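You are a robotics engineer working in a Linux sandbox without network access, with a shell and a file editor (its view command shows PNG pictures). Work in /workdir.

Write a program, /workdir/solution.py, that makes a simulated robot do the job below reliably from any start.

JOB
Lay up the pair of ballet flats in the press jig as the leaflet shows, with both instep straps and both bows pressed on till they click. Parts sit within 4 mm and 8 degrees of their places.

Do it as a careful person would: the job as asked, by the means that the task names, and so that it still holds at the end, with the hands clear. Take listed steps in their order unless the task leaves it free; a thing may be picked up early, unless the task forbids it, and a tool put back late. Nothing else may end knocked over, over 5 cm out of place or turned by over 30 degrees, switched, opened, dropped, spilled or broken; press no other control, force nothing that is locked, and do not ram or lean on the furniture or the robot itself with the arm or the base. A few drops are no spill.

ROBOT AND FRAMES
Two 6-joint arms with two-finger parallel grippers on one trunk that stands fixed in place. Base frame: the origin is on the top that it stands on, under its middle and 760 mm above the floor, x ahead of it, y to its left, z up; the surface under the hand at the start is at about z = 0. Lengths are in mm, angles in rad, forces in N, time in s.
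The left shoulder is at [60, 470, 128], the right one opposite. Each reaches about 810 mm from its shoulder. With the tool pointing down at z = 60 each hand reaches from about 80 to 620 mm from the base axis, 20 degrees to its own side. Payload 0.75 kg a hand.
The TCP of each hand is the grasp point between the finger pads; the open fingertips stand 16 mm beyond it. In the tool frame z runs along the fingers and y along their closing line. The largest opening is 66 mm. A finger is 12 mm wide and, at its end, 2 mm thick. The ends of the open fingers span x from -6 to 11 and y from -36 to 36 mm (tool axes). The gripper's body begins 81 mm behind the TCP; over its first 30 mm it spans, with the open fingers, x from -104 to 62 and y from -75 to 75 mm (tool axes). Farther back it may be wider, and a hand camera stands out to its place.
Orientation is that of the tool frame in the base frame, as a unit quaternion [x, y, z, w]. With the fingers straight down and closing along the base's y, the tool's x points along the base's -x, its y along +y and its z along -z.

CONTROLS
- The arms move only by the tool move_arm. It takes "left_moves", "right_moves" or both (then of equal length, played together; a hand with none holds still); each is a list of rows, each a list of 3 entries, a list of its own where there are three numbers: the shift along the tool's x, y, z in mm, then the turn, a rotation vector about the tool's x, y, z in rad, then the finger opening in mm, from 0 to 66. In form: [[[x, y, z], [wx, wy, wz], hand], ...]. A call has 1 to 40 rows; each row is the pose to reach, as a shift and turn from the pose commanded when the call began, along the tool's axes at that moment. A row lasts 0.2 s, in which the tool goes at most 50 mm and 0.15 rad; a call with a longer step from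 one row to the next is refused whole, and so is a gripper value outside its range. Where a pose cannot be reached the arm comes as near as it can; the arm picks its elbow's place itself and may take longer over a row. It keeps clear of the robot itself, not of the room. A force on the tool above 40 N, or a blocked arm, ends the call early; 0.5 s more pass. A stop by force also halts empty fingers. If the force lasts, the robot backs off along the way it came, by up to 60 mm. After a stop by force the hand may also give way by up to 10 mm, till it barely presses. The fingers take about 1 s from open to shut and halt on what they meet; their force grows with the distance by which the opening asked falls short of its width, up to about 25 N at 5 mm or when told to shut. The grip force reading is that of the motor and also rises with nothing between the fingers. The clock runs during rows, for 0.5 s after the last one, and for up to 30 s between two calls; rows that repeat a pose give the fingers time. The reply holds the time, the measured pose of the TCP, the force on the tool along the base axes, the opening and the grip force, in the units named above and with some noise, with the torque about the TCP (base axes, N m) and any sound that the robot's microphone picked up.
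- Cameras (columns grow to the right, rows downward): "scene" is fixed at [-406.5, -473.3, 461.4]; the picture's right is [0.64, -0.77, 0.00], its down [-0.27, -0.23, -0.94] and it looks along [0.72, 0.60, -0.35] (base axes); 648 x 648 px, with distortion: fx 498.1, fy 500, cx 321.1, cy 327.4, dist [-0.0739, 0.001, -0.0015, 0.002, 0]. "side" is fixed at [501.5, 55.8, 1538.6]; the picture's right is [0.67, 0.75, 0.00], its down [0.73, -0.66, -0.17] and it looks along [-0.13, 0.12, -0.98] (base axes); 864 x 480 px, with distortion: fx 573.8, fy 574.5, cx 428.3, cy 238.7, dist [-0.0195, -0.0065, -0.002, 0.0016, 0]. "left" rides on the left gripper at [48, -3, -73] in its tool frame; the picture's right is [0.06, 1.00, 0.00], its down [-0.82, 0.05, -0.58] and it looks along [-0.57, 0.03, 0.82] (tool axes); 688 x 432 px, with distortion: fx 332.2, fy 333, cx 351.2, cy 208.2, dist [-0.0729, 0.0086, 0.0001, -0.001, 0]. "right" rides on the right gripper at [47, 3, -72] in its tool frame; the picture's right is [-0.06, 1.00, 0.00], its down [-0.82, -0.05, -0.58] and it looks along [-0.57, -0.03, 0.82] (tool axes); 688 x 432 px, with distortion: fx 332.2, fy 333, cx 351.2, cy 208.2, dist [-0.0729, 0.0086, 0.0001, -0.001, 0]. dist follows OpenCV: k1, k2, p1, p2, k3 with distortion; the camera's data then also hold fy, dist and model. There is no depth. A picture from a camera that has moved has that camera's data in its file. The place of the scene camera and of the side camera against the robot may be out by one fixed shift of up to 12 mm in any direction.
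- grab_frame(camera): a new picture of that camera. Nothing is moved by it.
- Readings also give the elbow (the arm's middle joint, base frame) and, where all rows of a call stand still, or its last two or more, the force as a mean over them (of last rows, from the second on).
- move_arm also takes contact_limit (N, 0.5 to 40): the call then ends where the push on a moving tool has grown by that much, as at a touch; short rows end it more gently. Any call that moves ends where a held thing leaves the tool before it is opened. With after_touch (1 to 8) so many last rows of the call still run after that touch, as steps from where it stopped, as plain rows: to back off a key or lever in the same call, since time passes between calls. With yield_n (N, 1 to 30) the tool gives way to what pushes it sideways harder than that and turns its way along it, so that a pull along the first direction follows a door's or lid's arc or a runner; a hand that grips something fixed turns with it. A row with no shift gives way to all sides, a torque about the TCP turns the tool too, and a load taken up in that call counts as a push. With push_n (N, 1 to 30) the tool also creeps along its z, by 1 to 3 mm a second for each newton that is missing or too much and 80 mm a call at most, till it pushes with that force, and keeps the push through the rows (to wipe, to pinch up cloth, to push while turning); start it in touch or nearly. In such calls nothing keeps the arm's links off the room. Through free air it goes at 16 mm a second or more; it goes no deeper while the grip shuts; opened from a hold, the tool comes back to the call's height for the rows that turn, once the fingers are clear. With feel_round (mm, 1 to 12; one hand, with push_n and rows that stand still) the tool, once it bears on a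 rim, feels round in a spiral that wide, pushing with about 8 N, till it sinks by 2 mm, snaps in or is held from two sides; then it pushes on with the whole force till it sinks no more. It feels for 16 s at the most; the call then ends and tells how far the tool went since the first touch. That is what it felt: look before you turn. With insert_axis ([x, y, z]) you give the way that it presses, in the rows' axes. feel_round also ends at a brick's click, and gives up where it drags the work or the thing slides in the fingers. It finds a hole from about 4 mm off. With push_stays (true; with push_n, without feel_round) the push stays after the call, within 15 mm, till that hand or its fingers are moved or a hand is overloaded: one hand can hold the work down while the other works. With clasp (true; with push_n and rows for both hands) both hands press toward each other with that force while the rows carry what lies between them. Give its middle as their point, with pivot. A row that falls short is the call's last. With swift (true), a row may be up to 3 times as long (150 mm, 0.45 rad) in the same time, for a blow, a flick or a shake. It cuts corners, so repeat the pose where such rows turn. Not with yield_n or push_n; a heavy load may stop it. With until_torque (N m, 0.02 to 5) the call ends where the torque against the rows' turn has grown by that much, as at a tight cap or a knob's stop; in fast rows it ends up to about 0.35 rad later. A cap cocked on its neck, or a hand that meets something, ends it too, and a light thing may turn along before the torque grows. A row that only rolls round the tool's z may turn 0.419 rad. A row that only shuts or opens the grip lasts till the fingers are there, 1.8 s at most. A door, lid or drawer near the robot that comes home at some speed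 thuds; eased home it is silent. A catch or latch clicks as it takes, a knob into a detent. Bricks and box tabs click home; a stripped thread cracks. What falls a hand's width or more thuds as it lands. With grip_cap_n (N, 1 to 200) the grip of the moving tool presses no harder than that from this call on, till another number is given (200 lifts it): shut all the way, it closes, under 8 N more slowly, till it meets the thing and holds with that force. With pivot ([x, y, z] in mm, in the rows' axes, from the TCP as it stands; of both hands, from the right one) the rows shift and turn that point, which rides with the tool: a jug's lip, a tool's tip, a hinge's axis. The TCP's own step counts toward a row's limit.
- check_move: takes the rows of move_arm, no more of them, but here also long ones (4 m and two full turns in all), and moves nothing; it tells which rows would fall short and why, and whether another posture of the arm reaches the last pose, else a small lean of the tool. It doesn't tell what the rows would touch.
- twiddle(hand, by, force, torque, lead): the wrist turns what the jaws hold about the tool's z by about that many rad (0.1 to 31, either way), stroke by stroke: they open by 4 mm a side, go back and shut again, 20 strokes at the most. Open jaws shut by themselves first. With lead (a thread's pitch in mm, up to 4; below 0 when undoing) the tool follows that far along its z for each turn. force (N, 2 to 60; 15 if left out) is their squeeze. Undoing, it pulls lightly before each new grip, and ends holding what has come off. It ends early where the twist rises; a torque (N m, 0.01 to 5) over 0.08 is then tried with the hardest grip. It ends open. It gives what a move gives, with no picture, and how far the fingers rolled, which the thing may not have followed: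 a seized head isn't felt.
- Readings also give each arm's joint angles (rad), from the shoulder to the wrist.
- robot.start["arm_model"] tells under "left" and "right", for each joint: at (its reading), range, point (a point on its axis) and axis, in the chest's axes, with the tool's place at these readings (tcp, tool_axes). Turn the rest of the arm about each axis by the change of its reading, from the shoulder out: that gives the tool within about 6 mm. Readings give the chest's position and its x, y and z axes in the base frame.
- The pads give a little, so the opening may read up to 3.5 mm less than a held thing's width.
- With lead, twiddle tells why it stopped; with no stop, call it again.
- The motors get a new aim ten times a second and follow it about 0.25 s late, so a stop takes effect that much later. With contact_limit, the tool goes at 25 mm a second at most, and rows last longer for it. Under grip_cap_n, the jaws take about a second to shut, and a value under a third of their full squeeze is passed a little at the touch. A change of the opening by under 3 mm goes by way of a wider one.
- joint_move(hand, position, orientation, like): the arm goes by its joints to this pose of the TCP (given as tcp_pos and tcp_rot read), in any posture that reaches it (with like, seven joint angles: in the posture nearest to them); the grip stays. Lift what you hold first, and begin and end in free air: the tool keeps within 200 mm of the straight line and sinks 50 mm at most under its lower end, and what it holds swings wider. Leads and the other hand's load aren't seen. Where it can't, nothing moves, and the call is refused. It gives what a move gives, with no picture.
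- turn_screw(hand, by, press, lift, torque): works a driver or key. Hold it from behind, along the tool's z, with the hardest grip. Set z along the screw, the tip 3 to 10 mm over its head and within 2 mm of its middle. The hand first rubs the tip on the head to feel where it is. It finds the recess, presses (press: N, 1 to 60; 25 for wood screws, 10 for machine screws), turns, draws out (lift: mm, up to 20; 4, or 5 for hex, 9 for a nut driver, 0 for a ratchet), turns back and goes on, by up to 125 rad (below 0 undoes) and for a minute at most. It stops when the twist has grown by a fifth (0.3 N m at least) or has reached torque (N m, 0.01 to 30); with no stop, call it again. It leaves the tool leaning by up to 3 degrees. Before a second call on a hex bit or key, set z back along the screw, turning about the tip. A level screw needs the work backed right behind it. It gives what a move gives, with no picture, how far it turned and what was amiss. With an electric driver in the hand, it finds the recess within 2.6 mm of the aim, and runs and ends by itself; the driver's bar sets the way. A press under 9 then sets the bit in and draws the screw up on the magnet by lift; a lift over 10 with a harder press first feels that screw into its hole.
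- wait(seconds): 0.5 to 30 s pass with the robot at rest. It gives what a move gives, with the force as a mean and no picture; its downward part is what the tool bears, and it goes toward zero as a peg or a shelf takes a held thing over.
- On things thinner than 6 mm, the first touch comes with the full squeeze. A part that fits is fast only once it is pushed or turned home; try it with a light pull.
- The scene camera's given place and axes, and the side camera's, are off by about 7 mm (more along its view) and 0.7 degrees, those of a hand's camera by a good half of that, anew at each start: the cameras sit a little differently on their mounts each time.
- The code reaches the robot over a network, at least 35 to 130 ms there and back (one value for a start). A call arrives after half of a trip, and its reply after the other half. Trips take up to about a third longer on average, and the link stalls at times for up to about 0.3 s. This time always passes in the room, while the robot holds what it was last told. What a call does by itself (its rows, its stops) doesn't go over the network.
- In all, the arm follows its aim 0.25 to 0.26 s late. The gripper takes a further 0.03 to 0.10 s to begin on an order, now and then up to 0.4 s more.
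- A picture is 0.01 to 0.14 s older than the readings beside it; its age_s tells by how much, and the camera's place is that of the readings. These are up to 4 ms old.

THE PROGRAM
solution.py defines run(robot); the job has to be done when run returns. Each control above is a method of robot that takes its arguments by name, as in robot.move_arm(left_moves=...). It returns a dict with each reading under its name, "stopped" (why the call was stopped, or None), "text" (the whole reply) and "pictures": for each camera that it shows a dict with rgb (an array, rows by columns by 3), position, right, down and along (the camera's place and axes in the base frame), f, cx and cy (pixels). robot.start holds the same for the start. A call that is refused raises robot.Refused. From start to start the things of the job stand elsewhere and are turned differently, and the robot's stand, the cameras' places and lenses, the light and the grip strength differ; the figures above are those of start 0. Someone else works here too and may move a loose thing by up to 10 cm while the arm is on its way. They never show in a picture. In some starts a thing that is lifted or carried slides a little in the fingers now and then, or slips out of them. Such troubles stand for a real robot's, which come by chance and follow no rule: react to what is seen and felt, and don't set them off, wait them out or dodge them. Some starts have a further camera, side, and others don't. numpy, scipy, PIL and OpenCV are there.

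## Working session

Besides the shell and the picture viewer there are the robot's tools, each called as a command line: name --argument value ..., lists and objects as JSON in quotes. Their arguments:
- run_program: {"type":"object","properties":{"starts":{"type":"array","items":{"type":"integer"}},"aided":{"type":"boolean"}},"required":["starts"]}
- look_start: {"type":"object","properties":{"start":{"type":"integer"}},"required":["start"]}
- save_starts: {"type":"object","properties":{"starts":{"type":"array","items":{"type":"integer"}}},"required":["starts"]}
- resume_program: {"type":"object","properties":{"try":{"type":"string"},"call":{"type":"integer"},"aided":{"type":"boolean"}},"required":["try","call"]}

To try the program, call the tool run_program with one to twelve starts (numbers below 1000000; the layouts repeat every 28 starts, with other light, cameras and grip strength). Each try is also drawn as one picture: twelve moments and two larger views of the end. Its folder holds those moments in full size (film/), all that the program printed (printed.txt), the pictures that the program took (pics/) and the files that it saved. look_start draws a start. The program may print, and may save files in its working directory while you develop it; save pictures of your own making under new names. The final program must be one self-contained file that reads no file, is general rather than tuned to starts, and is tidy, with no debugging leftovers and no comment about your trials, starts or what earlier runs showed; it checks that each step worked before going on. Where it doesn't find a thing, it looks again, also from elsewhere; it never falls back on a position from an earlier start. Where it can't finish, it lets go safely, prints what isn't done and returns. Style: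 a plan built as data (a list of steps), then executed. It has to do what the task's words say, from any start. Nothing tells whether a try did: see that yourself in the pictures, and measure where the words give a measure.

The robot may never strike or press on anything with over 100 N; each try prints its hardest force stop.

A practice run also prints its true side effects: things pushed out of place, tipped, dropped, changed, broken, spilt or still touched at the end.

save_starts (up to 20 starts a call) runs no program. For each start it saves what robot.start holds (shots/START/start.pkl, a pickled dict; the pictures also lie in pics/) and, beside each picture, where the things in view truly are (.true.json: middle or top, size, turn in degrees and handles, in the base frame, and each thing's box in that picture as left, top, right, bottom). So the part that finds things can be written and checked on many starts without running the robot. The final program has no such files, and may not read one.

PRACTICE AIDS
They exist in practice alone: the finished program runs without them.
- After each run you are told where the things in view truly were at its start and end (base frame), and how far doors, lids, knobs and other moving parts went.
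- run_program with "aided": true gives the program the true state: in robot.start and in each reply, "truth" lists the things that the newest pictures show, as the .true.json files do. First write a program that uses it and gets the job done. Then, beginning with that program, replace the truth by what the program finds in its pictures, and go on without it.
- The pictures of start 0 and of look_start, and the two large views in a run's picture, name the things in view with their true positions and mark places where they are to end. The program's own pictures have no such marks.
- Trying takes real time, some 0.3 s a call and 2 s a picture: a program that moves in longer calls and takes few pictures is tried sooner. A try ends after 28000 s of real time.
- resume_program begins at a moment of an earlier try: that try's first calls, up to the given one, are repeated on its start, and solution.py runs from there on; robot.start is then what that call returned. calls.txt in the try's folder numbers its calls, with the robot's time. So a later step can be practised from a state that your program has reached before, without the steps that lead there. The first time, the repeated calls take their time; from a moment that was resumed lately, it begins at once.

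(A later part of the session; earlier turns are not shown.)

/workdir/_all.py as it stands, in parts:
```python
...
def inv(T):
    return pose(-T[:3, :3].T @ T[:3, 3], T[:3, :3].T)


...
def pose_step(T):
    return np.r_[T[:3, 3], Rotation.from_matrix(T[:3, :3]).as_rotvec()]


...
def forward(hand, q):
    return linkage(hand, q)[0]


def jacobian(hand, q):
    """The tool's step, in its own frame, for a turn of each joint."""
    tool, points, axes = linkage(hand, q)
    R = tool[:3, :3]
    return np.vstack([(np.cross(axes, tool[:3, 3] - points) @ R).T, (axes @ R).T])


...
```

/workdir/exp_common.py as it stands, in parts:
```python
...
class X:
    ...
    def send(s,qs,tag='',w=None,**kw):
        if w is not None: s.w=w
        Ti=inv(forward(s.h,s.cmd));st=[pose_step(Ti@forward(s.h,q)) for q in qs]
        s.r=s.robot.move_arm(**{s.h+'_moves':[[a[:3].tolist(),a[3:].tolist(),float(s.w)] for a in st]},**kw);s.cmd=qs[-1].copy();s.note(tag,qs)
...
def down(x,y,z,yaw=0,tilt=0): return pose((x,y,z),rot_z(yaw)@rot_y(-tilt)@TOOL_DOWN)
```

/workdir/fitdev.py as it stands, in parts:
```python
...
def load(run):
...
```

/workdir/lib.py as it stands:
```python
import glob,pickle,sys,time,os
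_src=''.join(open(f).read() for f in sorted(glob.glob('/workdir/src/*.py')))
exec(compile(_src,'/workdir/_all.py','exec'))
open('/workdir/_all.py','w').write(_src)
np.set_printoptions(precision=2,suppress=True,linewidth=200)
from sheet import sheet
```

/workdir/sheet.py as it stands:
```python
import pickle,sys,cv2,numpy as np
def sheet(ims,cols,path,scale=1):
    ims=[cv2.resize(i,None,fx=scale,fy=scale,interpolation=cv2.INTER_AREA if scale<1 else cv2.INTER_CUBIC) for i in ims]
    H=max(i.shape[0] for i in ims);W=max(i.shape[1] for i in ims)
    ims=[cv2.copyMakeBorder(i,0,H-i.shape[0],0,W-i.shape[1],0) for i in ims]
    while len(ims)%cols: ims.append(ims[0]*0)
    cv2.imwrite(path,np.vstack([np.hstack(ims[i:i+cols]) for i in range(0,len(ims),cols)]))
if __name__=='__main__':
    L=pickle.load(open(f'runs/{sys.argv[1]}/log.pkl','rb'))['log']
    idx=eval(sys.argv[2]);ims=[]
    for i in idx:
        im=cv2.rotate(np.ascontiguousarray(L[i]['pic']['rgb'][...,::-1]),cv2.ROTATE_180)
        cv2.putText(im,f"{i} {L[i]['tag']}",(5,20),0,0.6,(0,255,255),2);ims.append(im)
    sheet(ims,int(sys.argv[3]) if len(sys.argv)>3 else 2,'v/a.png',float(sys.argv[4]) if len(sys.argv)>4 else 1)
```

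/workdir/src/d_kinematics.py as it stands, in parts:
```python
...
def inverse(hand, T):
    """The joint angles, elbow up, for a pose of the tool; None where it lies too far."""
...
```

```bash
cd /workdir && cat > an2.py <<'EOF'
from lib import *
np.set_printoptions(precision=1)
L=pickle.load(open(f'runs/{sys.argv[1]}/log.pkl','rb'))['moves']
for m in L[int(sys.argv[2]):int(sys.argv[3])]:
    T=forward('left',m['q']);C=forward('left',m['cmd']);r=m['r']
    J=jacobian('left',m['q']);w=np.r_[T[:3,:3].T@r['left_wrist_force']/1000,T[:3,:3].T@r['left_moment']]
    tau=J.T@w
    print(m['tag'].ljust(3),'%.1f'%r['clock'],'pos',T[:3,3]-C[:3,3],'rot',pose_step(inv(C)@T)[3:]*1000,'dq',((m['q']-m['cmd'])*1000).round(),'tau',np.array2string(tau,precision=2))
EOF
python3 an2.py 007_start26 8 62
```

```text
jm  21.9 pos [-2.4  5.5 -7.5] rot [-26.4  13.1   5.5] dq [-1.  7. 15. -2.  8. -6.] tau [-0.16  0.87  3.42 -0.13  2.42  0.  ]
a   23.1 pos [-3.2 -2.1 -3.1] rot [-3.9  8.7 -2.8] dq [ 6.  9. -4.  6.  3.  7.] tau [ 0.18 -1.24 -1.14  0.18 -0.15  0.02]
aw  24.3 pos [-3.2 -1.8 -3.4] rot [-5.2  8.4 -2.6] dq [ 6.  9. -3.  5.  3.  7.] tau [-0.   -1.48 -1.16  0.13 -0.07  0.06]
a   25.4 pos [-3.6 -3.7 -2.3] rot [-4.7  9.7 -6.2] dq [  8.  13. -14.   6.  10.  12.] tau [-0.24 -1.33 -1.39  0.02 -0.31  0.04]
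aw  26.6 pos [-3.6 -3.8 -3.5] rot [-5.6 10.2 -3.2] dq [  8.  15. -13.   6.   8.   9.] tau [ 0.07 -1.25 -0.87  0.15 -0.04  0.05]
a   27.8 pos [-2.3 -0.8 -2.6] rot [-5.1 10.6 -3.6] dq [ 2.  8. -3.  7.  6.  4.] tau [-0.24 -1.59 -1.58  0.03 -0.31  0.03]
aw  28.9 pos [-2.5 -0.4 -3.5] rot [-5.9 11.1 -3.6] dq [ 2.  8. -0.  7.  4.  4.] tau [ 0.02 -1.74 -1.57  0.1  -0.25  0.04]
a   30.1 pos [-0.6  0.3 -2.6] rot [-0.7  6.2 -1.3] dq [-1.  3.  4.  5. -3. -1.] tau [-0.04 -1.14 -1.16  0.11 -0.24  0.04]
a   31.3 pos [ 1.   0.6 -2. ] rot [-3.3  4.3 -2.3] dq [-3.  5. -2.  2.  2. -1.] tau [-0.08 -1.8  -1.54  0.07 -0.21  0.01]
a   32.4 pos [-0.6  0.5 -2.4] rot [-6.9 10.3 -3.7] dq [-2.  7. -4.  6.  8.  1.] tau [ 0.22 -1.26 -1.02  0.14 -0.07 -0.01]
a   33.6 pos [-0.3 -0.1 -2.8] rot [-4.7  5.9 -4.7] dq [-1.  7. -3.  3.  2.  3.] tau [-0.11 -1.57 -1.33  0.04 -0.13  0.03]
a   34.8 pos [-0.9  0.1 -3.9] rot [-4.3  9.9 -4.6] dq [-1.  8.  1.  7.  0.  2.] tau [-0.26 -1.52 -1.25  0.01 -0.14  0.04]
a   36.0 pos [-0.8  0.9 -0.2] rot [-7.4  6.  -7.5] dq [-0.  3. -4.  2. 10.  7.] tau [-0.17 -1.14 -1.14  0.05 -0.19  0.06]
a   37.1 pos [1.9 1.8 0.2] rot [-4.9 12.1 -3.7] dq [-9.  5. -9.  8. 14. -7.] tau [ 0.37 -1.4  -1.66  0.27 -0.49  0.02]
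b   38.3 pos [-0.5  1.9 -3.2] rot [-9.1  8.   1. ] dq [-2.  5.  3.  3.  4. -4.] tau [ 0.12 -0.22  0.63  0.13  0.53  0.01]
bw  39.5 pos [-0.4  2.  -3.2] rot [-9.6  7.2  1.2] dq [-2.  5.  3.  2.  4. -4.] tau [-0.04 -0.51  0.89  0.07  0.82  0.05]
b   40.7 pos [ 0.   1.9 -2.4] rot [-4.8 13.3 -0. ] dq [-6.  4.  2.  9.  5. -8.] tau [-0.23 -1.88 -1.27  0.02  0.05  0.04]
bw  41.8 pos [-0.2  2.2 -3. ] rot [-5.7 13.8 -0. ] dq [-6.  4.  4.  9.  4. -8.] tau [-0.29 -1.5  -0.77 -0.06  0.26  0.03]
b   43.0 pos [-0.7  2.4 -2.7] rot [-8.5 13.2 -4.6] dq [-4.  4.  3.  7.  7. -2.] tau [ 0.04 -0.91 -0.24  0.13  0.42  0.02]
bw  44.2 pos [-0.3  2.5 -2.7] rot [-9.5 11.5 -4.1] dq [-4.  4.  3.  5.  7. -2.] tau [-0.1  -0.6   0.05  0.03  0.47  0.02]
b   45.4 pos [-0.9  0.6 -4.3] rot [-6.3  6.9 -5.8] dq [-0.  7.  3.  3. -1.  5.] tau [-0.04 -0.33  0.18  0.03  0.26 -0.  ]
b   46.5 pos [-2.9 -0.3 -2.9] rot [-6.5 10.8  0.2] dq [ 3.  6. -0.  6.  5.  1.] tau [-0.43 -1.38 -1.34 -0.06 -0.22  0.04]
b   47.7 pos [-2.8  0.1 -3.6] rot [-7.2 12.8 -1.8] dq [2. 7. 1. 8. 5. 2.] tau [ 0.4  -0.91 -0.33  0.24  0.32  0.02]
b   48.9 pos [ 0.  -0.  -4.5] rot [-7.6  5.6 -1.8] dq [-0. 11. -2.  1.  1.  1.] tau [-0.14 -1.54 -1.38  0.04 -0.19  0.03]
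b   50.0 pos [-0.8  0.2 -5.7] rot [-10.1   7.7  -1.7] dq [ 1. 12. -1.  2.  1.  2.] tau [-0.05 -1.89 -2.06  0.09 -0.58  0.05]
b   51.2 pos [ 0.4  0.9 -6.5] rot [-9.9  8.9 -3.8] dq [-3. 13.  0.  3. -1.  0.] tau [ 0.29 -0.65 -1.2   0.19 -0.48  0.03]
b   52.5 pos [-1.  -0.3 -6.1] rot [-8.3 11.  -3.6] dq [-0. 14. -2.  6.  1.  2.] tau [ 0.08 -1.11 -1.59  0.13 -0.57  0.03]
c   54.1 pos [-2.   0.7 -2.7] rot [-3.1  3.6 -1. ] dq [ 2.  0.  9.  2. -5.  3.] tau [-0.16 -2.   -1.85  0.01 -0.35  0.02]
cw  55.2 pos [-2.   1.3 -3.3] rot [-5.8  2.9 -0.5] dq [ 2.  0. 11. -0. -5.  3.] tau [ 0.13 -1.54 -1.02  0.17  0.08  0.02]
c   56.8 pos [-0.3  1.6 -2.2] rot [-3.8  7.  -3.1] dq [-3.  1.  5.  4.  0. -1.] tau [-0.71 -2.24 -1.8  -0.17 -0.19  0.04]
cw  58.0 pos [-0.3  1.6 -2.2] rot [-3.8  7.  -3.1] dq [-3.  1.  5.  4.  0. -1.] tau [-0.38 -1.35 -1.09 -0.1  -0.05  0.01]
c   59.6 pos [-2.1 -1.7 -2.2] rot [-1.1  9.  -1. ] dq [ 3.  7. -5.  8.  3.  2.] tau [ 0.39 -1.46 -1.3   0.25 -0.19  0.01]
cw  60.7 pos [-2.2 -1.6 -2.7] rot [-1.1  9.  -1. ] dq [ 3.  7. -3.  8.  1.  2.] tau [ 0.39 -1.53 -1.38  0.28 -0.2   0.05]
c   62.3 pos [-0.8  0.7 -1.9] rot [-5.6  5.9  2.5] dq [-0.  4.  1.  2.  4. -3.] tau [-0.11 -0.97 -0.51  0.07  0.11  0.06]
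c   63.9 pos [-1.4  2.4 -3.8] rot [-5.6  8.8 -5.8] dq [-2.  0. 13.  5. -4.  2.] tau [-0.1  -1.06 -1.1   0.   -0.2  -0.01]
c   65.5 pos [-2.1  2.8 -2.4] rot [-2.4  8.1 -3.5] dq [-2. -5. 17.  6. -6.  0.] tau [ 0.23 -1.46 -1.48  0.21 -0.28  0.04]
c   67.1 pos [-1.2  0.5 -1.6] rot [-4.   7.5  2.7] dq [-0.  3.  1.  5.  3. -4.] tau [ 0.2  -1.55 -1.09  0.19  0.03  0.06]
c   68.7 pos [-1.3 -0.8 -1.7] rot [-0.9  5.1  0.2] dq [ 1.  4. -1.  4.  0.  0.] tau [ 0.02 -1.49 -1.37  0.08 -0.21  0.04]
c   70.3 pos [-2.8  0.1 -1.4] rot [-4.6  4.9 -4.7] dq [4. 1. 4. 2. 2. 8.] tau [ 0.56 -1.84 -1.76  0.3  -0.37  0.  ]
c   71.9 pos [-1.   0.9 -1.9] rot [-4.9  7.5 -4.9] dq [-1.  3.  2.  4.  3.  3.] tau [ 0.19 -1.58 -1.21  0.18 -0.03  0.04]
d   73.7 pos [-3.4  0.2 -3.5] rot [-7.5  8.7 -3.2] dq [4. 4. 5. 4. 1. 6.] tau [ 0.59 -0.96 -0.17  0.31  0.35  0.04]
dw  74.8 pos [-3.4  0.2 -3.5] rot [-7.5  8.7 -3.2] dq [4. 4. 5. 4. 1. 6.] tau [ 0.33 -1.29 -0.57  0.24  0.22  0.04]
d   76.6 pos [-0.8  0.  -1.8] rot [-2.3 10.8 -5.4] dq [-2.  5. -2.  9.  5.  1.] tau [-0.06 -1.84 -1.53  0.07 -0.15  0.03]
dw  77.8 pos [-0.8  0.  -1.8] rot [-2.3 10.8 -5.4] dq [-2.  5. -2.  9.  5.  1.] tau [ 0.36 -1.39 -0.96  0.25  0.07  0.05]
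d   79.5 pos [-0.4  0.8 -1.5] rot [-5.3  4.8 -1.9] dq [-1.  3.  0.  2.  4.  1.] tau [-0.46 -1.3  -1.03 -0.11 -0.06 -0.02]
dw  80.7 pos [-0.2  0.5 -2.5] rot [-5.3  4.8 -1.9] dq [-1.  5.  0.  2.  2.  1.] tau [-0.07 -1.89 -1.61  0.05 -0.22  0.02]
d   82.5 pos [-2.9  0.8 -4.6] rot [-12.1   9.   -3.2] dq [4. 7. 4. 2. 4. 6.] tau [0.25 0.3  1.86 0.18 1.16 0.01]
d   84.3 pos [-2.4  1.3 -4.2] rot [-6.6  6.6 -1.6] dq [ 2.  2. 11.  3. -4.  3.] tau [ 0.34 -1.46 -0.85  0.18  0.18  0.01]
d   86.1 pos [-1.1  0.4 -3.3] rot [-4.4  8.8 -0.2] dq [-1.  5.  3.  6.  0. -2.] tau [ 0.41 -1.62 -1.41  0.2  -0.17  0.02]
d   87.8 pos [-2.1 -0.4 -3. ] rot [-0.5  6.3  4.1] dq [ 2.  3.  5.  5. -5. -3.] tau [-0.01 -1.5  -1.35  0.09 -0.16  0.  ]
d   89.6 pos [-2.5  1.2 -3.2] rot [-6.2 12.8  1.4] dq [-0.  3.  6.  8.  3. -4.] tau [ 0.28 -1.13 -0.16  0.16  0.58  0.04]
d   91.4 pos [-2.4  1.7 -4.9] rot [-9.   8.8  0.8] dq [ 1.  4. 11.  3. -2. -0.] tau [-0.25 -0.26  0.87 -0.02  0.66  0.05]
d   93.2 pos [-1.9  1.4 -4.9] rot [-12.8   7.4  -1.7] dq [2. 7. 5. 0. 3. 3.] tau [ 0.36 -0.38  1.22  0.23  1.    0.03]
e   96.7 pos [ -2.8   2.7 -10.5] rot [-22.4  15.1  -0. ] dq [ 1. 16. 10.  2.  1.  1.] tau [ 0.3   0.27  0.08  0.19 -0.03  0.03]
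```

```bash
cd /workdir && cat > exp1.py <<'EOF'
def run(robot):
    rng=np.random.default_rng(0)
    A=X(robot,'left');B=X(robot,'right')
    B.jm(down(280,-400,200))
    A.jm(down(250,300,220))
    A.jm(down(300,52,90));q0=A.cmd.copy()
    u=np.array([1,-1.5,-1,1,1,1])/1000
    def jm(q,tag): A.jm(forward('left',q));A.log[-1]['tag']=tag
    for k,a in (('A',30),('B',15)):
        for i in range(10):
            q=q0+rng.uniform(-3,3,6)/1000
            jm(q+u*a,'up');jm(q,k)
    for i in range(1,17): jm(q-u*1.5*i,'js')
    q=A.cmd.copy()
    for i in range(1,17): A.send([q-u*1.5*i],'ms')
    for i in range(5): A.send([A.cmd]*5,'still')
    A.send([A.cmd],'shut',w=0)
    A.jm(down(340,60,60))
    for z in list(range(46,6,-3))+list(range(10,50,4)):
        jm(inverse('left',down(340,60,z)),'press')
    pickle.dump(dict(log=A.pics+B.pics,moves=A.log+B.log,start=robot.start),open('log.pkl','wb'))
EOF
cat src/a_geom.py src/d_kinematics.py exp_common.py exp1.py > solution.py
```

```text
(no output)
```

run_program --starts '[26,25,23,18]' --aided true

```text
start 26: the program ran to its end; ended at 93 s after 106 calls; force stops 3, the hardest at 48 N; side effects: none; picture: runs/008_start26/film.png
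truly, at the start (base frame, mm): low heel middle [237.0, 540.0, 7.0], turned 138.0 degrees; left cup sole middle [319.0, 264.0, 7.0], turned -90.0 degrees; steel shank middle [381.0, 430.0, 17.0], turned -94.0 degrees; forefoot cushion middle [308.0, 434.0, 17.0], turned -94.0 degrees; left insole middle [311.0, 354.0, 17.0], turned -94.0 degrees; gel heel pad middle [246.0, 438.0, 18.0], turned -94.0 degrees; left pink upper middle [264.0, 168.0, 22.0], turned -85.0 degrees; low heel middle [519.0, -355.0, 7.0], turned 153.0 degrees; right cup sole middle [122.0, -83.0, 7.0], turned -3.0 degrees; steel shank middle [244.0, -411.0, 17.0], turned -89.0 degrees; forefoot cushion middle [317.0, -410.0, 17.0], turned -89.0 degrees; right insole middle [299.0, -330.0, 17.0], turned -89.0 degrees; gel heel pad middle [379.0, -409.0, 18.0], turned -89.0 degrees; right pink upper middle [330.0, -162.0, 22.0], turned -91.0 degrees; instep strap middle [635.0, 409.0, 15.0], turned 50.0 degrees; white bow middle [451.0, 423.0, 5.0], turned -74.0 degrees
truly, at the end (base frame, mm): low heel middle [237.0, 540.0, 7.0], turned 138.0 degrees; left cup sole middle [319.0, 264.0, 7.0], turned -90.0 degrees; steel shank middle [381.0, 430.0, 17.0], turned -94.0 degrees; forefoot cushion middle [308.0, 434.0, 17.0], turned -94.0 degrees; left insole middle [311.0, 354.0, 17.0], turned -94.0 degrees; gel heel pad middle [246.0, 438.0, 18.0], turned -94.0 degrees; left pink upper middle [264.0, 168.0, 22.0], turned -85.0 degrees; low heel middle [519.0, -355.0, 7.0], turned 153.0 degrees; right cup sole middle [122.0, -83.0, 7.0], turned -3.0 degrees; steel shank middle [244.0, -411.0, 17.0], turned -89.0 degrees; forefoot cushion middle [317.0, -410.0, 17.0], turned -89.0 degrees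; right insole middle [299.0, -330.0, 17.0], turned -89.0 degrees; gel heel pad middle [379.0, -409.0, 18.0], turned -89.0 degrees; right pink upper middle [330.0, -162.0, 22.0], turned -91.0 degrees; instep strap middle [635.0, 409.0, 15.0], turned 50.0 degrees; white bow middle [451.0, 423.0, 5.0], turned -74.0 degrees
jm stopped (left hand): the force on the tool passed its limit at 46 N (the readings are from after the stop); the commanded pose is now the measured one ['stops so far: 1, the hardest at 46 N', 'stopped (left hand): the force on the tool passed its limit at 46 N (the readings are from after the stop); the commanded pose is now the measured one']
jm stopped (left hand): the force on the tool passed its limit at 48 N (the readings are from after the stop); the commanded pose is now the measured one ['stops so far: 2, the hardest at 48 N', 'stopped (left hand): the force on the tool passed its limit at 48 N (the readings are from after the stop); the commanded pose is now the measured one']
jm stopped (left hand): the force on the tool passed its limit at 47 N (the readings are from after the stop); the commanded pose is now the measured one ['stops so far: 3, the hardest at 48 N', 'stopped (left hand): the force on the tool passed its limit at 47 N (the readings are from after the stop); the commanded pose is now the measured one']
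jm None ['stops so far: 3, the hardest at 48 N']
jm None ['stops so far: 3, the hardest at 48 N']
jm None ['stops so far: 3, the hardest at 48 N']
jm None ['stops so far: 3, the hardest at 48 N']
jm None ['stops so far: 3, the hardest at 48 N']
jm None ['stops so far: 3, the hardest at 48 N']
jm None ['stops so far: 3, the hardest at 48 N']
jm None ['stops so far: 3, the hardest at 48 N']
jm None ['stops so far: 3, the hardest at 48 N']
jm None ['stops so far: 3, the hardest at 48 N']

start 25: the program ran to its end; ended at 91 s after 106 calls; force stops 4, the hardest at 52 N; side effects: none; picture: runs/008_start25/film.png
truly, at the start (base frame, mm): low heel middle [589.0, 379.0, 7.0], turned 176.0 degrees; left cup sole middle [353.0, 197.0, 7.0], turned -140.0 degrees; steel shank middle [371.0, 438.0, 17.0], turned -92.0 degrees; forefoot cushion middle [298.0, 440.0, 17.0], turned -92.0 degrees; left insole middle [303.0, 360.0, 17.0], turned -92.0 degrees; gel heel pad middle [236.0, 442.0, 18.0], turned -92.0 degrees; left pink upper middle [141.0, 27.0, 22.0], turned -174.0 degrees; low heel middle [609.0, -220.0, 7.0], turned 44.0 degrees; right cup sole middle [267.0, -252.0, 7.0], turned -91.0 degrees; steel shank middle [254.0, -442.0, 17.0], turned -87.0 degrees; forefoot cushion middle [327.0, -439.0, 17.0], turned -87.0 degrees; right insole middle [305.0, -360.0, 17.0], turned -87.0 degrees; gel heel pad middle [389.0, -436.0, 18.0], turned -87.0 degrees; right pink upper middle [296.0, -167.0, 22.0], turned -91.0 degrees; instep strap middle [512.0, 455.0, 15.0], turned 145.0 degrees; white bow middle [464.0, 359.0, 5.0], turned -70.0 degrees
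truly, at the end (base frame, mm): low heel middle [589.0, 379.0, 7.0], turned 176.0 degrees; left cup sole middle [353.0, 197.0, 7.0], turned -140.0 degrees; steel shank middle [371.0, 438.0, 17.0], turned -92.0 degrees; forefoot cushion middle [298.0, 440.0, 17.0], turned -92.0 degrees; left insole middle [303.0, 360.0, 17.0], turned -92.0 degrees; gel heel pad middle [236.0, 442.0, 18.0], turned -92.0 degrees; left pink upper middle [141.0, 27.0, 22.0], turned -174.0 degrees; low heel middle [609.0, -220.0, 7.0], turned 44.0 degrees; right cup sole middle [267.0, -252.0, 7.0], turned -91.0 degrees; steel shank middle [254.0, -442.0, 17.0], turned -87.0 degrees; forefoot cushion middle [327.0, -439.0, 17.0], turned -87.0 degrees; right insole middle [305.0, -360.0, 17.0], turned -87.0 degrees; gel heel pad middle [389.0, -436.0, 18.0], turned -87.0 degrees; right pink upper middle [296.0, -167.0, 22.0], turned -91.0 degrees; instep strap middle [512.0, 455.0, 15.0], turned 145.0 degrees; white bow middle [464.0, 359.0, 5.0], turned -70.0 degrees
jm stopped (left hand): the force on the tool passed its limit at 44 N (the readings are from after the stop); the commanded pose is now the measured one ['stops so far: 1, the hardest at 44 N', 'stopped (left hand): the force on the tool passed its limit at 44 N (the readings are from after the stop); the commanded pose is now the measured one']
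jm stopped (left hand): the force on the tool passed its limit at 48 N (the readings are from after the stop); the commanded pose is now the measured one ['stops so far: 2, the hardest at 48 N', 'stopped (left hand): the force on the tool passed its limit at 48 N (the readings are from after the stop); the commanded pose is now the measured one']
jm stopped (left hand): the force on the tool passed its limit at 52 N (the readings are from after the stop); the commanded pose is now the measured one ['stops so far: 3, the hardest at 52 N', 'stopped (left hand): the force on the tool passed its limit at 52 N (the readings are from after the stop); the commanded pose is now the measured one']
jm stopped (left hand): the force on the tool passed its limit at 48 N (the readings are from after the stop); the commanded pose is now the measured one ['stops so far: 4, the hardest at 52 N', 'stopped (left hand): the force on the tool passed its limit at 48 N (the readings are from after the stop); the commanded pose is now the measured one']
jm None ['stops so far: 4, the hardest at 52 N']
jm None ['stops so far: 4, the hardest at 52 N']
jm None ['stops so far: 4, the hardest at 52 N']
jm None ['stops so far: 4, the hardest at 52 N']
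jm None ['stops so far: 4, the hardest at 52 N']
jm None ['stops so far: 4, the hardest at 52 N']
jm None ['stops so far: 4, the hardest at 52 N']
jm None ['stops so far: 4, the hardest at 52 N']
jm None ['stops so far: 4, the hardest at 52 N']

start 23: the program ran to its end; ended at 96 s after 106 calls; force stops 2, the hardest at 48 N; side effects: none; picture: runs/008_start23/film.png
truly, at the start (base frame, mm): low heel middle [292.0, 507.0, 7.0], turned -71.0 degrees; left cup sole middle [294.0, 254.0, 7.0], turned -89.0 degrees; steel shank middle [382.0, 422.0, 17.0], turned -91.0 degrees; forefoot cushion middle [309.0, 423.0, 17.0], turned -91.0 degrees; left insole middle [316.0, 343.0, 17.0], turned -91.0 degrees; gel heel pad middle [247.0, 424.0, 18.0], turned -91.0 degrees; left pink upper middle [191.0, 120.0, 22.0], turned -70.0 degrees; low heel middle [525.0, -268.0, 7.0], turned 1.0 degrees; right cup sole middle [252.0, -265.0, 7.0], turned -82.0 degrees; steel shank middle [267.0, -452.0, 17.0], turned -88.0 degrees; forefoot cushion middle [340.0, -449.0, 17.0], turned -88.0 degrees; right insole middle [319.0, -370.0, 17.0], turned -88.0 degrees; gel heel pad middle [402.0, -447.0, 18.0], turned -88.0 degrees; right pink upper middle [303.0, -168.0, 22.0], turned -92.0 degrees; instep strap middle [620.0, 323.0, 15.0], turned 48.0 degrees; white bow middle [518.0, 406.0, 5.0], turned -115.0 degrees
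truly, at the end (base frame, mm): low heel middle [292.0, 507.0, 7.0], turned -71.0 degrees; left cup sole middle [294.0, 254.0, 7.0], turned -89.0 degrees; steel shank middle [382.0, 422.0, 17.0], turned -91.0 degrees; forefoot cushion middle [309.0, 423.0, 17.0], turned -91.0 degrees; left insole middle [316.0, 343.0, 17.0], turned -91.0 degrees; gel heel pad middle [247.0, 424.0, 18.0], turned -91.0 degrees; left pink upper middle [191.0, 120.0, 22.0], turned -70.0 degrees; low heel middle [525.0, -268.0, 7.0], turned 1.0 degrees; right cup sole middle [252.0, -265.0, 7.0], turned -82.0 degrees; steel shank middle [267.0, -452.0, 17.0], turned -88.0 degrees; forefoot cushion middle [340.0, -449.0, 17.0], turned -88.0 degrees; right insole middle [319.0, -370.0, 17.0], turned -88.0 degrees; gel heel pad middle [402.0, -447.0, 18.0], turned -88.0 degrees; right pink upper middle [303.0, -168.0, 22.0], turned -92.0 degrees; instep strap middle [620.0, 323.0, 15.0], turned 48.0 degrees; white bow middle [518.0, 406.0, 5.0], turned -115.0 degrees
jm stopped (left hand): the force on the tool passed its limit at 47 N (the readings are from after the stop); the commanded pose is now the measured one ['stops so far: 1, the hardest at 47 N', 'stopped (left hand): the force on the tool passed its limit at 47 N (the readings are from after the stop); the commanded pose is now the measured one']
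jm stopped (left hand): the force on the tool passed its limit at 48 N (the readings are from after the stop); the commanded pose is now the measured one ['stops so far: 2, the hardest at 48 N', 'stopped (left hand): the force on the tool passed its limit at 48 N (the readings are from after the stop); the commanded pose is now the measured one']
jm None ['stops so far: 2, the hardest at 48 N']
jm None ['stops so far: 2, the hardest at 48 N']
jm None ['stops so far: 2, the hardest at 48 N']
jm None ['stops so far: 2, the hardest at 48 N']
jm None ['stops so far: 2, the hardest at 48 N']
jm None ['stops so far: 2, the hardest at 48 N']
jm None ['stops so far: 2, the hardest at 48 N']
jm None ['stops so far: 2, the hardest at 48 N']
jm None ['stops so far: 2, the hardest at 48 N']
jm None ['stops so far: 2, the hardest at 48 N']

start 18: the program ran to its end; ended at 92 s after 106 calls; force stops 0; side effects: none; picture: runs/008_start18/film.png
truly, at the start (base frame, mm): low heel middle [584.0, 353.0, 7.0], turned -79.0 degrees; left cup sole middle [265.0, 333.0, 7.0], turned -86.0 degrees; steel shank middle [367.0, 506.0, 17.0], turned -106.0 degrees; forefoot cushion middle [297.0, 525.0, 17.0], turned -106.0 degrees; left insole middle [283.0, 446.0, 17.0], turned -106.0 degrees; gel heel pad middle [237.0, 542.0, 18.0], turned -106.0 degrees; left pink upper middle [257.0, 216.0, 22.0], turned -83.0 degrees; low heel middle [596.0, -237.0, 7.0], turned -73.0 degrees; right cup sole middle [348.0, -170.0, 7.0], turned -91.0 degrees; steel shank middle [246.0, -372.0, 17.0], turned -85.0 degrees; forefoot cushion middle [318.0, -366.0, 17.0], turned -85.0 degrees; right insole middle [293.0, -288.0, 17.0], turned -85.0 degrees; gel heel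 pad middle [380.0, -360.0, 18.0], turned -85.0 degrees; right pink upper middle [146.0, -184.0, 22.0], turned 180.0 degrees; instep strap middle [445.0, 212.0, 15.0], turned 121.0 degrees; white bow middle [527.0, 474.0, 5.0], turned -67.0 degrees
truly, at the end (base frame, mm): low heel middle [584.0, 353.0, 7.0], turned -79.0 degrees; left cup sole middle [265.0, 333.0, 7.0], turned -86.0 degrees; steel shank middle [367.0, 506.0, 17.0], turned -106.0 degrees; forefoot cushion middle [297.0, 525.0, 17.0], turned -106.0 degrees; left insole middle [283.0, 446.0, 17.0], turned -106.0 degrees; gel heel pad middle [237.0, 542.0, 18.0], turned -106.0 degrees; left pink upper middle [257.0, 216.0, 22.0], turned -83.0 degrees; low heel middle [596.0, -237.0, 7.0], turned -73.0 degrees; right cup sole middle [348.0, -170.0, 7.0], turned -91.0 degrees; steel shank middle [246.0, -372.0, 17.0], turned -85.0 degrees; forefoot cushion middle [318.0, -366.0, 17.0], turned -85.0 degrees; right insole middle [293.0, -288.0, 17.0], turned -85.0 degrees; gel heel pad middle [380.0, -360.0, 18.0], turned -85.0 degrees; right pink upper middle [146.0, -184.0, 22.0], turned 180.0 degrees; instep strap middle [445.0, 212.0, 15.0], turned 121.0 degrees; white bow middle [527.0, 474.0, 5.0], turned -67.0 degrees
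```

```bash
cd /workdir; ls -la --time-style=full-iso runs/008*/{log.pkl,solution.py}; python3 an2.py 008_start26 2 110 | grep -v ^up
```

```text
-rw-r--r-- 1 agent agent 4746914 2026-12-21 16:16:57.539297143 +0000 runs/008_start18/log.pkl
-rw-r--r-- 1 agent agent    6452 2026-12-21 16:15:33.021546376 +0000 runs/008_start18/solution.py
-rw-r--r-- 1 agent agent 4748343 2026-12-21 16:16:59.639297212 +0000 runs/008_start23/log.pkl
-rw-r--r-- 1 agent agent    6452 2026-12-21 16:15:33.524502835 +0000 runs/008_start23/solution.py
-rw-r--r-- 1 agent agent 4749746 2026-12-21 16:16:55.871297089 +0000 runs/008_start25/log.pkl
-rw-r--r-- 1 agent agent    6452 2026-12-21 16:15:29.862094799 +0000 runs/008_start25/solution.py
-rw-r--r-- 1 agent agent 4749272 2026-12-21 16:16:55.383297073 +0000 runs/008_start26/log.pkl
-rw-r--r-- 1 agent agent    6452 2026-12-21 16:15:32.003868488 +0000 runs/008_start26/solution.py
A   6.8 pos [-1.2  0.4 -2. ] rot [-7.9  7.7 -0.1] dq [ 1.  6. -3.  3.  8. -0.] tau [ 0.17 -1.38 -1.1   0.19 -0.06  0.06]
A   8.5 pos [-1.2  0.8 -2.5] rot [-6.3 10.8 -5.2] dq [-1.  5. -0.  6.  6.  2.] tau [ 0.07 -1.53 -1.36  0.13 -0.21  0.01]
A   10.1 pos [-1.8  0.4 -2.5] rot [-4.9 12.8 -4.1] dq [-1.  6. -0.  9.  6.  1.] tau [ 0.16 -1.4  -1.31  0.15 -0.21  0.  ]
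A   11.8 pos [-0.7  1.  -2.3] rot [-4.6  7.4 -6. ] dq [-1.  3.  3.  4.  2.  4.] tau [ 0.16 -1.33 -1.22  0.17 -0.26  0.06]
A   13.4 pos [-1.7  0.7 -1.8] rot [-4.1  6.9 -3.9] dq [1. 1. 4. 4. 2. 4.] tau [-0.27 -1.08 -1.02  0.01 -0.12  0.06]
A   15.1 pos [-0.6  0.6 -2. ] rot [-5.2  9.3 -6.7] dq [-2.  5. -2.  6.  6.  4.] tau [-0.3  -1.28 -1.03 -0.04 -0.06  0.01]
A   16.7 pos [-1.2  0.3 -2.8] rot [-3.3  8.4 -4.5] dq [-1.  4.  2.  6.  0.  2.] tau [ 0.21 -1.41 -1.23  0.17 -0.12 -0.01]
A   18.4 pos [-1.   0.7 -2.2] rot [-6.3  4.4 -3. ] dq [1. 4. 2. 1. 2. 4.] tau [-0.29 -1.43 -1.32  0.01 -0.23  0.04]
A   20.0 pos [-0.2  0.6 -1.6] rot [-6.   8.6 -5.3] dq [-2.  6. -4.  5.  7.  2.] tau [-0.13 -1.23 -0.95  0.06 -0.09  0.03]
A   21.7 pos [-1.3 -0.2 -2.2] rot [-5.7  9.1 -5. ] dq [ 0.  7. -4.  5.  6.  4.] tau [ 0.12 -1.63 -1.47  0.14 -0.22  0.03]
B   23.3 pos [-1.3  0.6 -4.7] rot [-5.5  8.2 -2.6] dq [-0.  7.  5.  5. -3.  1.] tau [-0.13 -1.47 -1.7   0.03 -0.49  0.01]
B   24.9 pos [-1.3  1.3 -3.9] rot [-9.9 10.5 -3.7] dq [-1.  7.  2.  4.  5.  2.] tau [ 0.37 -0.64 -0.04  0.22  0.43  0.03]
B   26.5 pos [-1.2  1.3 -4.3] rot [-12.7  10.   -2.3] dq [-0.  9. -0.  2.  7.  1.] tau [-0.11 -1.01  0.1   0.07  0.54  0.05]
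B   28.1 pos [-0.8  0.6 -5.2] rot [-8.9  8.4 -3.8] dq [-0. 10.  1.  3.  1.  3.] tau [ 0.13  0.1  -0.15  0.12 -0.21  0.02]
B   29.7 pos [-1.4  0.8 -5.1] rot [-8.3  9.7 -1.3] dq [-0.  8.  4.  4.  0.  0.] tau [-0.54 -1.22 -1.86 -0.12 -0.72  0.04]
B   31.3 pos [-1.3  0.5 -3.6] rot [-6.9  9.3 -1.1] dq [-0.  7.  1.  5.  3. -0.] tau [-0.18 -1.04 -1.41  0.   -0.54  0.03]
B   32.9 pos [-1.3  0.5 -2.9] rot [-9.3  6.5 -2.8] dq [ 2.  7. -1.  1.  6.  4.] tau [-0.   -1.5  -1.45  0.12 -0.26  0.05]
B   34.5 pos [-1.5  1.1 -5.3] rot [-7.8  9.7 -3.5] dq [-0.  7.  6.  5. -2.  2.] tau [-0.13 -1.56 -1.65  0.07 -0.45  0.04]
B   36.1 pos [-1.5  0.6 -4.6] rot [-8.1 10.  -5.4] dq [0. 8. 2. 5. 1. 4.] tau [ 0.07 -1.37 -1.53  0.13 -0.41  0.02]
B   37.7 pos [-1.1  0.  -3.8] rot [-6.3  6.5  0.2] dq [1. 8. 0. 3. 1. 0.] tau [ 0.24 -1.53 -1.72  0.18 -0.45  0.03]
js  38.5 pos [-1.9  0.2 -3.4] rot [-6.3  6.   0.3] dq [2. 5. 3. 2. 0. 2.] tau [-0.01 -0.88 -0.65  0.04 -0.02  0.03]
js  39.3 pos [-1.2 -0.1 -2.9] rot [-3.6  6.1 -3. ] dq [ 1.  5.  1.  4. -0.  3.] tau [-0.32 -1.59 -1.42 -0.06 -0.2  -0.  ]
js  40.1 pos [-1.7  0.5 -3.4] rot [-2.7  7.3 -3.4] dq [ 0.  3.  7.  5. -4.  3.] tau [ 0.51 -1.82 -1.77  0.29 -0.36  0.01]
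js  40.8 pos [-1.5  2.1 -6.1] rot [-14.5  10.3  -3.4] dq [-0. 10.  5.  2.  3.  3.] tau [0.01 0.45 2.84 0.08 1.89 0.03]
js  41.6 pos [-2.   0.9 -5.6] rot [-11.    9.9  -1.8] dq [1. 9. 4. 3. 1. 3.] tau [-0.14 -1.31 -1.58 -0.14 -0.47  0.01]
js  42.4 pos [-1.8  0.3 -4.1] rot [-7.5  7.3 -0.7] dq [2. 7. 2. 3. 1. 2.] tau [ 0.07 -0.83  0.56  0.08  0.66  0.  ]
js  43.2 pos [-1.9  0.4 -3.3] rot [-6.6  8.4 -3.1] dq [1. 6. 2. 4. 2. 4.] tau [-0.2  -1.37 -0.77 -0.04  0.16  0.01]
js  43.9 pos [-1.6 -0.3 -2.8] rot [-3.   8.1 -3.6] dq [1. 6. 0. 6. 1. 3.] tau [-0.13 -1.31 -1.35 -0.01 -0.25  0.01]
js  44.7 pos [-1.8  0.4 -4.4] rot [-5.9 10.4  1.4] dq [ 0.  7.  3.  6.  0. -2.] tau [ 0.32 -1.16 -0.66  0.21  0.16  0.03]
js  45.5 pos [-1.8  0.2 -3.3] rot [-5.1  9.4  0.5] dq [ 1.  6.  1.  6.  2. -1.] tau [ 0.13 -1.52 -1.24  0.14 -0.08  0.03]
js  46.2 pos [-1.7 -0.1 -2.4] rot [-1.6  8.9  1. ] dq [ 0.  4.  2.  7.  0. -2.] tau [-0.27 -1.86 -1.6  -0.06 -0.21  0.02]
js  47.0 pos [-1.6  1.  -3.2] rot [-7.6  4.1  1.1] dq [ 2.  4.  5. -0. -0.  1.] tau [ 0.04 -1.35 -0.86  0.08  0.07 -0.01]
js  47.8 pos [-2.4  0.4 -2.7] rot [-6.7  5.2  0.7] dq [3. 3. 4. 1. 1. 3.] tau [ 0.21 -1.54 -1.09  0.16  0.04 -0.01]
js  48.6 pos [-1.8  0.2 -2.6] rot [-5.9  4.1 -1.2] dq [3. 4. 2. 1. 1. 4.] tau [ 0.69 -1.38 -1.18  0.36 -0.13 -0.01]
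js  49.4 pos [-1.7 -0.2 -2. ] rot [-1.5  3.2 -1.6] dq [ 2.  2.  4.  2. -3.  4.] tau [-0.24 -1.77 -1.6  -0.06 -0.24  0.  ]
js  50.1 pos [-1.7  0.6 -4.8] rot [-8.2  9.1 -2.9] dq [1. 9. 2. 4. 1. 3.] tau [ 0.34 -0.44  0.96  0.16  0.77  0.  ]
ms  50.9 pos [-1.6  0.4 -3.3] rot [-5.5  9.1 -2.4] dq [0. 6. 1. 5. 2. 2.] tau [ 0.15 -1.44 -1.32  0.05 -0.3  -0.  ]
ms  51.7 pos [-2.2  0.3 -2.3] rot [-4.5 10.2  3.2] dq [ 1.  4.  1.  7.  4. -4.] tau [-0.14 -1.49 -0.93  0.03  0.01  0.02]
ms  52.5 pos [-2.   0.  -2.4] rot [-1.8 10.3  2.7] dq [ 0.  4.  2.  8.  1. -4.] tau [-0.31 -1.75 -1.57 -0.02 -0.24  0.05]
ms  53.2 pos [-1.4  0.8 -2.6] rot [-6.7  3.7  5.2] dq [ 2.  4.  3. -0.  1. -3.] tau [-0.26 -1.5  -1.46 -0.04 -0.29 -0.01]
ms  54.0 pos [-2.6  0.8 -2.2] rot [-6.6  5.2  4.8] dq [ 3.  1.  6.  1.  1. -1.] tau [ 0.43 -1.91 -1.76  0.2  -0.3  -0.  ]
ms  54.8 pos [-1.5  0.7 -2.1] rot [-1.4  3.8  0.4] dq [ 1.  0.  7.  3. -4.  0.] tau [ 0.24 -1.84 -1.49  0.13 -0.12  0.04]
ms  55.5 pos [-2.6  1.6 -4.8] rot [-10.5  11.3   1.1] dq [ 1.  7.  6.  4.  2. -0.] tau [0.15 0.46 2.15 0.12 1.29 0.02]
ms  56.3 pos [-1.7  1.8 -3.4] rot [-7.9 11.5 -2.4] dq [-1.  5.  4.  6.  4.  0.] tau [ 0.28 -0.57  0.13  0.11  0.4  -0.  ]
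ms  57.1 pos [-1.3  0.9 -2.9] rot [-3.5 10.4 -2.9] dq [-2.  4.  3.  7.  1. -0.] tau [ 0.41 -1.11 -0.38  0.17  0.37  0.02]
ms  57.9 pos [-2.1  0.3 -2.8] rot [-3.4 11.9 -3.4] dq [-0.  5.  1.  9.  3.  1.] tau [-0.1  -1.72 -1.08 -0.02  0.13  0.01]
ms  58.6 pos [-1.1  1.3 -4. ] rot [-4.   8.6 -1.2] dq [-2.  5.  6.  5. -3. -1.] tau [ 0.67 -0.83  0.1   0.33  0.48  0.02]
ms  59.4 pos [-0.8  1.2 -3.4] rot [-6.1  4.7 -1.9] dq [-0.  5.  4.  1. -1.  2.] tau [-0.12 -1.38 -1.27  0.   -0.18  0.02]
ms  60.2 pos [-1.5  0.4 -2.9] rot [-4.3  5.1 -2.5] dq [ 1.  4.  3.  2. -1.  4.] tau [ 0.12 -1.55 -1.08  0.11  0.06  0.01]
ms  61.0 pos [-1.3  1.8 -6.1] rot [-12.5  12.4  -3.6] dq [-1. 12.  1.  4.  4.  2.] tau [0.23 0.17 2.27 0.17 1.51 0.01]
ms  61.7 pos [-1.6  1.2 -4.6] rot [-9.9 12.3 -3.2] dq [-1. 10. -0.  5.  5.  2.] tau [ 0.04 -0.89 -0.65  0.01  0.07  0.03]
ms  62.5 pos [-1.2 -0.2 -3.2] rot [-4.6  7.1  1.1] dq [ 1.  8. -2.  4.  2. -1.] tau [-0.06 -1.04 -0.84  0.04 -0.05  0.06]
still 64.1 pos [-1.2  0.5 -4.1] rot [-8.9  7.6  1.8] dq [ 1. 10. -2.  2.  4. -1.] tau [ 0.05 -1.22  0.48  0.14  0.8  -0.01]
still 65.6 pos [-1.2  0.5 -4.1] rot [-8.9  7.6  1.8] dq [ 1. 10. -2.  2.  4. -1.] tau [ 0.16 -1.09  0.21  0.19  0.51  0.04]
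still 67.2 pos [-1.2  0.5 -4.1] rot [-8.9  7.6  1.8] dq [ 1. 10. -2.  2.  4. -1.] tau [-0.32 -1.67 -0.18 -0.04  0.45 -0.02]
still 68.8 pos [-1.2  0.5 -4.1] rot [-8.9  7.6  1.8] dq [ 1. 10. -2.  2.  4. -1.] tau [-0.36 -1.46 -0.4  -0.04  0.18  0.01]
still 70.4 pos [-1.2  0.5 -4.1] rot [-8.9  7.6  1.8] dq [ 1. 10. -2.  2.  4. -1.] tau [ 0.11 -1.71 -0.55  0.08  0.2  -0.03]
shut 72.0 pos [-1.1  0.5 -3.5] rot [-9.8  8.2  1.7] dq [ 1. 10. -4.  2.  7. -1.] tau [ 0.07 -0.51  0.83  0.16  0.73  0.06]
jm  72.8 pos [-3.7  5.  -8.3] rot [-24.5  10.9   1.6] dq [ 2.  6. 18. -5.  2.  2.] tau [-0.05  0.87  3.08 -0.08  2.18 -0.03]
press 73.7 pos [-0.2  1.6 -2.7] rot [-9.6  0.8 -0.3] dq [ 0.  4.  2. -5.  2.  2.] tau [-0.18 -1.7  -1.3  -0.15 -0.11 -0.02]
press 74.4 pos [-0.8  0.7 -2.8] rot [-9.6  0.8  1.7] dq [ 2.  6. -0. -5.  3.  2.] tau [-0.   -1.48 -1.11 -0.1  -0.06 -0.03]
press 75.2 pos [-0.6  0.5 -2.6] rot [-8.8  0.3  1.8] dq [ 2.  6. -1. -5.  3.  2.] tau [ 0.42 -1.8  -1.55  0.09 -0.24 -0.05]
press 76.0 pos [-0.7  0.5 -2.2] rot [-8.8  0.3  1.8] dq [ 2.  5. -1. -5.  3.  2.] tau [-0.02 -1.62 -1.38 -0.06 -0.21 -0.01]
press 76.8 pos [-0.8  0.8  0.5] rot [-9.6  0.9  1.8] dq [ 2.  1. -4. -5. 11.  2.] tau [ 0.08 -5.71 -3.63  0.02 -0.08 -0.04]
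press 77.6 pos [-0.1  1.5  2.9] rot [-9.6  0.9  1.8] dq [ 0. -3. -6. -5. 17.  0.] tau [ 0.3  -7.39 -4.23  0.14  0.25 -0.01]
press 78.4 pos [0.2 1.1 6.4] rot [-5.4 -1.9  1.8] dq [ 0. -9. -7. -5. 19.  0.] tau [ 0.08 -8.91 -4.22  0.    0.92 -0.08]
press 79.2 pos [ 0.3  0.9 10. ] rot [-2.1 -4.2  3.8] dq [  0. -16.  -8.  -5.  23.  -2.] tau [ 0.09 -9.65 -4.11  0.06  1.36 -0.05]
press 79.9 pos [-0.1  1.5 11.9] rot [-3.  -3.6  3.8] dq [  0. -20.  -7.  -5.  28.  -2.] tau [  0.13 -11.28  -4.31   0.1    1.94  -0.05]
press 80.7 pos [ 0.1  1.2 15.3] rot [ 0.3 -5.9  4.8] dq [  0. -26.  -8.  -5.  31.  -3.] tau [ -0.26 -13.33  -4.85  -0.06   2.45  -0.09]
press 81.5 pos [-0.2  1.6 18.5] rot [ 0.3 -5.9  4.9] dq [  0. -33.  -9.  -5.  37.  -3.] tau [ -0.22 -15.9   -5.66  -0.03   2.99  -0.09]
press 82.6 pos [-1.5  0.7 21.5] rot [ 1.9 -3.6  7.7] dq [  2. -37. -12.  -2.  45.  -5.] tau [-0.1   0.8   1.85 -0.09  0.92  0.  ]
press 83.7 pos [-1.4 -0.7 24.4] rot [10.6 -5.   8.2] dq [  2. -42. -13.   2.  43.  -7.] tau [-0.3   0.48  1.47 -0.18  0.77 -0.01]
press 84.8 pos [-1.5 -1.5 27.9] rot [16.3 -5.6  9.1] dq [  2. -49. -13.   5.  46.  -9.] tau [ 0.15  0.93  2.3  -0.04  1.22 -0.02]
press 85.7 pos [-1.  -2.3 23.9] rot [19.6 -7.9  9.1] dq [  2. -42. -11.   5.  32.  -9.] tau [  0.64 -15.2   -3.77   0.36   4.05  -0.04]
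press 87.0 pos [-1.  -3.4 20.5] rot [ 21.  -11.    9.9] dq [  4. -36.  -9.   3.  21.  -7.] tau [  0.42 -13.92  -4.73   0.25   2.74  -0.01]
press 87.8 pos [-1.  -3.4 16.5] rot [ 21.  -11.    9.9] dq [  4. -31.  -4.   3.  12.  -7.] tau [  0.47 -12.17  -4.23   0.35   2.13  -0.03]
press 88.6 pos [-1.1 -3.2 12.5] rot [ 20.2 -10.5   9.9] dq [  4. -25.  -0.   3.   3.  -7.] tau [ 0.48 -9.67 -2.94  0.29  1.9  -0.02]
press 89.4 pos [-1.3 -2.9  8.5] rot [18.6 -9.3  9.9] dq [  4. -20.   4.   3.  -6.  -7.] tau [ 0.24 -7.3  -2.52  0.17  1.1  -0.04]
press 90.2 pos [-1.4 -2.8  4.4] rot [14.4 -6.5  9.9] dq [  4. -11.   4.   3.  -9.  -7.] tau [ 0.06 -5.01 -1.19  0.12  1.14 -0.02]
press 90.9 pos [-1.3 -3.   0.5] rot [12.8 -5.3  4.9] dq [  4.  -4.   5.   3. -15.  -2.] tau [ 0.06 -2.58 -0.24  0.09  0.75  0.05]
press 91.7 pos [-1.8 -0.4 -3.5] rot [2.9 1.4 2.9] dq [  2.   1.  10.   3. -13.  -2.] tau [ 0.1  -1.03  0.35  0.13  0.54  0.04]
press 92.5 pos [-3.3  1.7 -7. ] rot [-8.7  9.3  2.9] dq [ 2.  6. 14.  3. -8. -2.] tau [0.45 0.31 1.78 0.27 1.08 0.04]
press 93.3 pos [ -4.4   3.3 -10.9] rot [-16.9  14.9   2.9] dq [ 2. 11. 19.  3. -8. -2.] tau [-0.15  1.26  2.72 -0.03  1.39  0.01]
jm  2.0 pos [ 0.3 -1.5 -3.3] rot [-6.  18.5  2. ] dq [ 6. 17. -2.  0.  5.  4.] tau [-0.51  0.37  1.26 -0.36  0.29 -0.04]
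```

```bash
cd /workdir && python3 -c "
from lib import *
L=pickle.load(open('runs/007_start27/log.pkl','rb'))['log']
ims=[]
for i in (1,3,5,6):
    e=L[i];im=e['pic']['rgb'][...,::-1].astype(np.float32)
    im=(255*(im/255)**0.45).astype(np.uint8)
    im=cv2.rotate(im,cv2.ROTATE_180);cv2.putText(im,e['tag']+' '+str(e['read'][e['cam']+'_gripper_width']),(5,420),0,0.6,(0,0,255),2);ims.append(im)
sheet(ims,2,'v/a.png',1.4)
print([(e['cam'],e['tag'],e['read'][e['cam']+'_gripper_width']) for e in L])
"
```

```text
[('left', 'rest', 66.1), ('left', 'w66', 66.1), ('left', 'w50', 49.9), ('left', 'w35', 35.2), ('left', 'w20', 20.0), ('left', 'w8', 8.4), ('left', 'w0', 0.1), ('left', 'w66', 66.2), ('right', 'rest', 66.1), ('right', 'w66', 66.1), ('right', 'w50', 50.1), ('right', 'w35', 34.8), ('right', 'w20', 19.9), ('right', 'w8', 8.2), ('right', 'w0', 0.1), ('right', 'w66', 66.1)]
```

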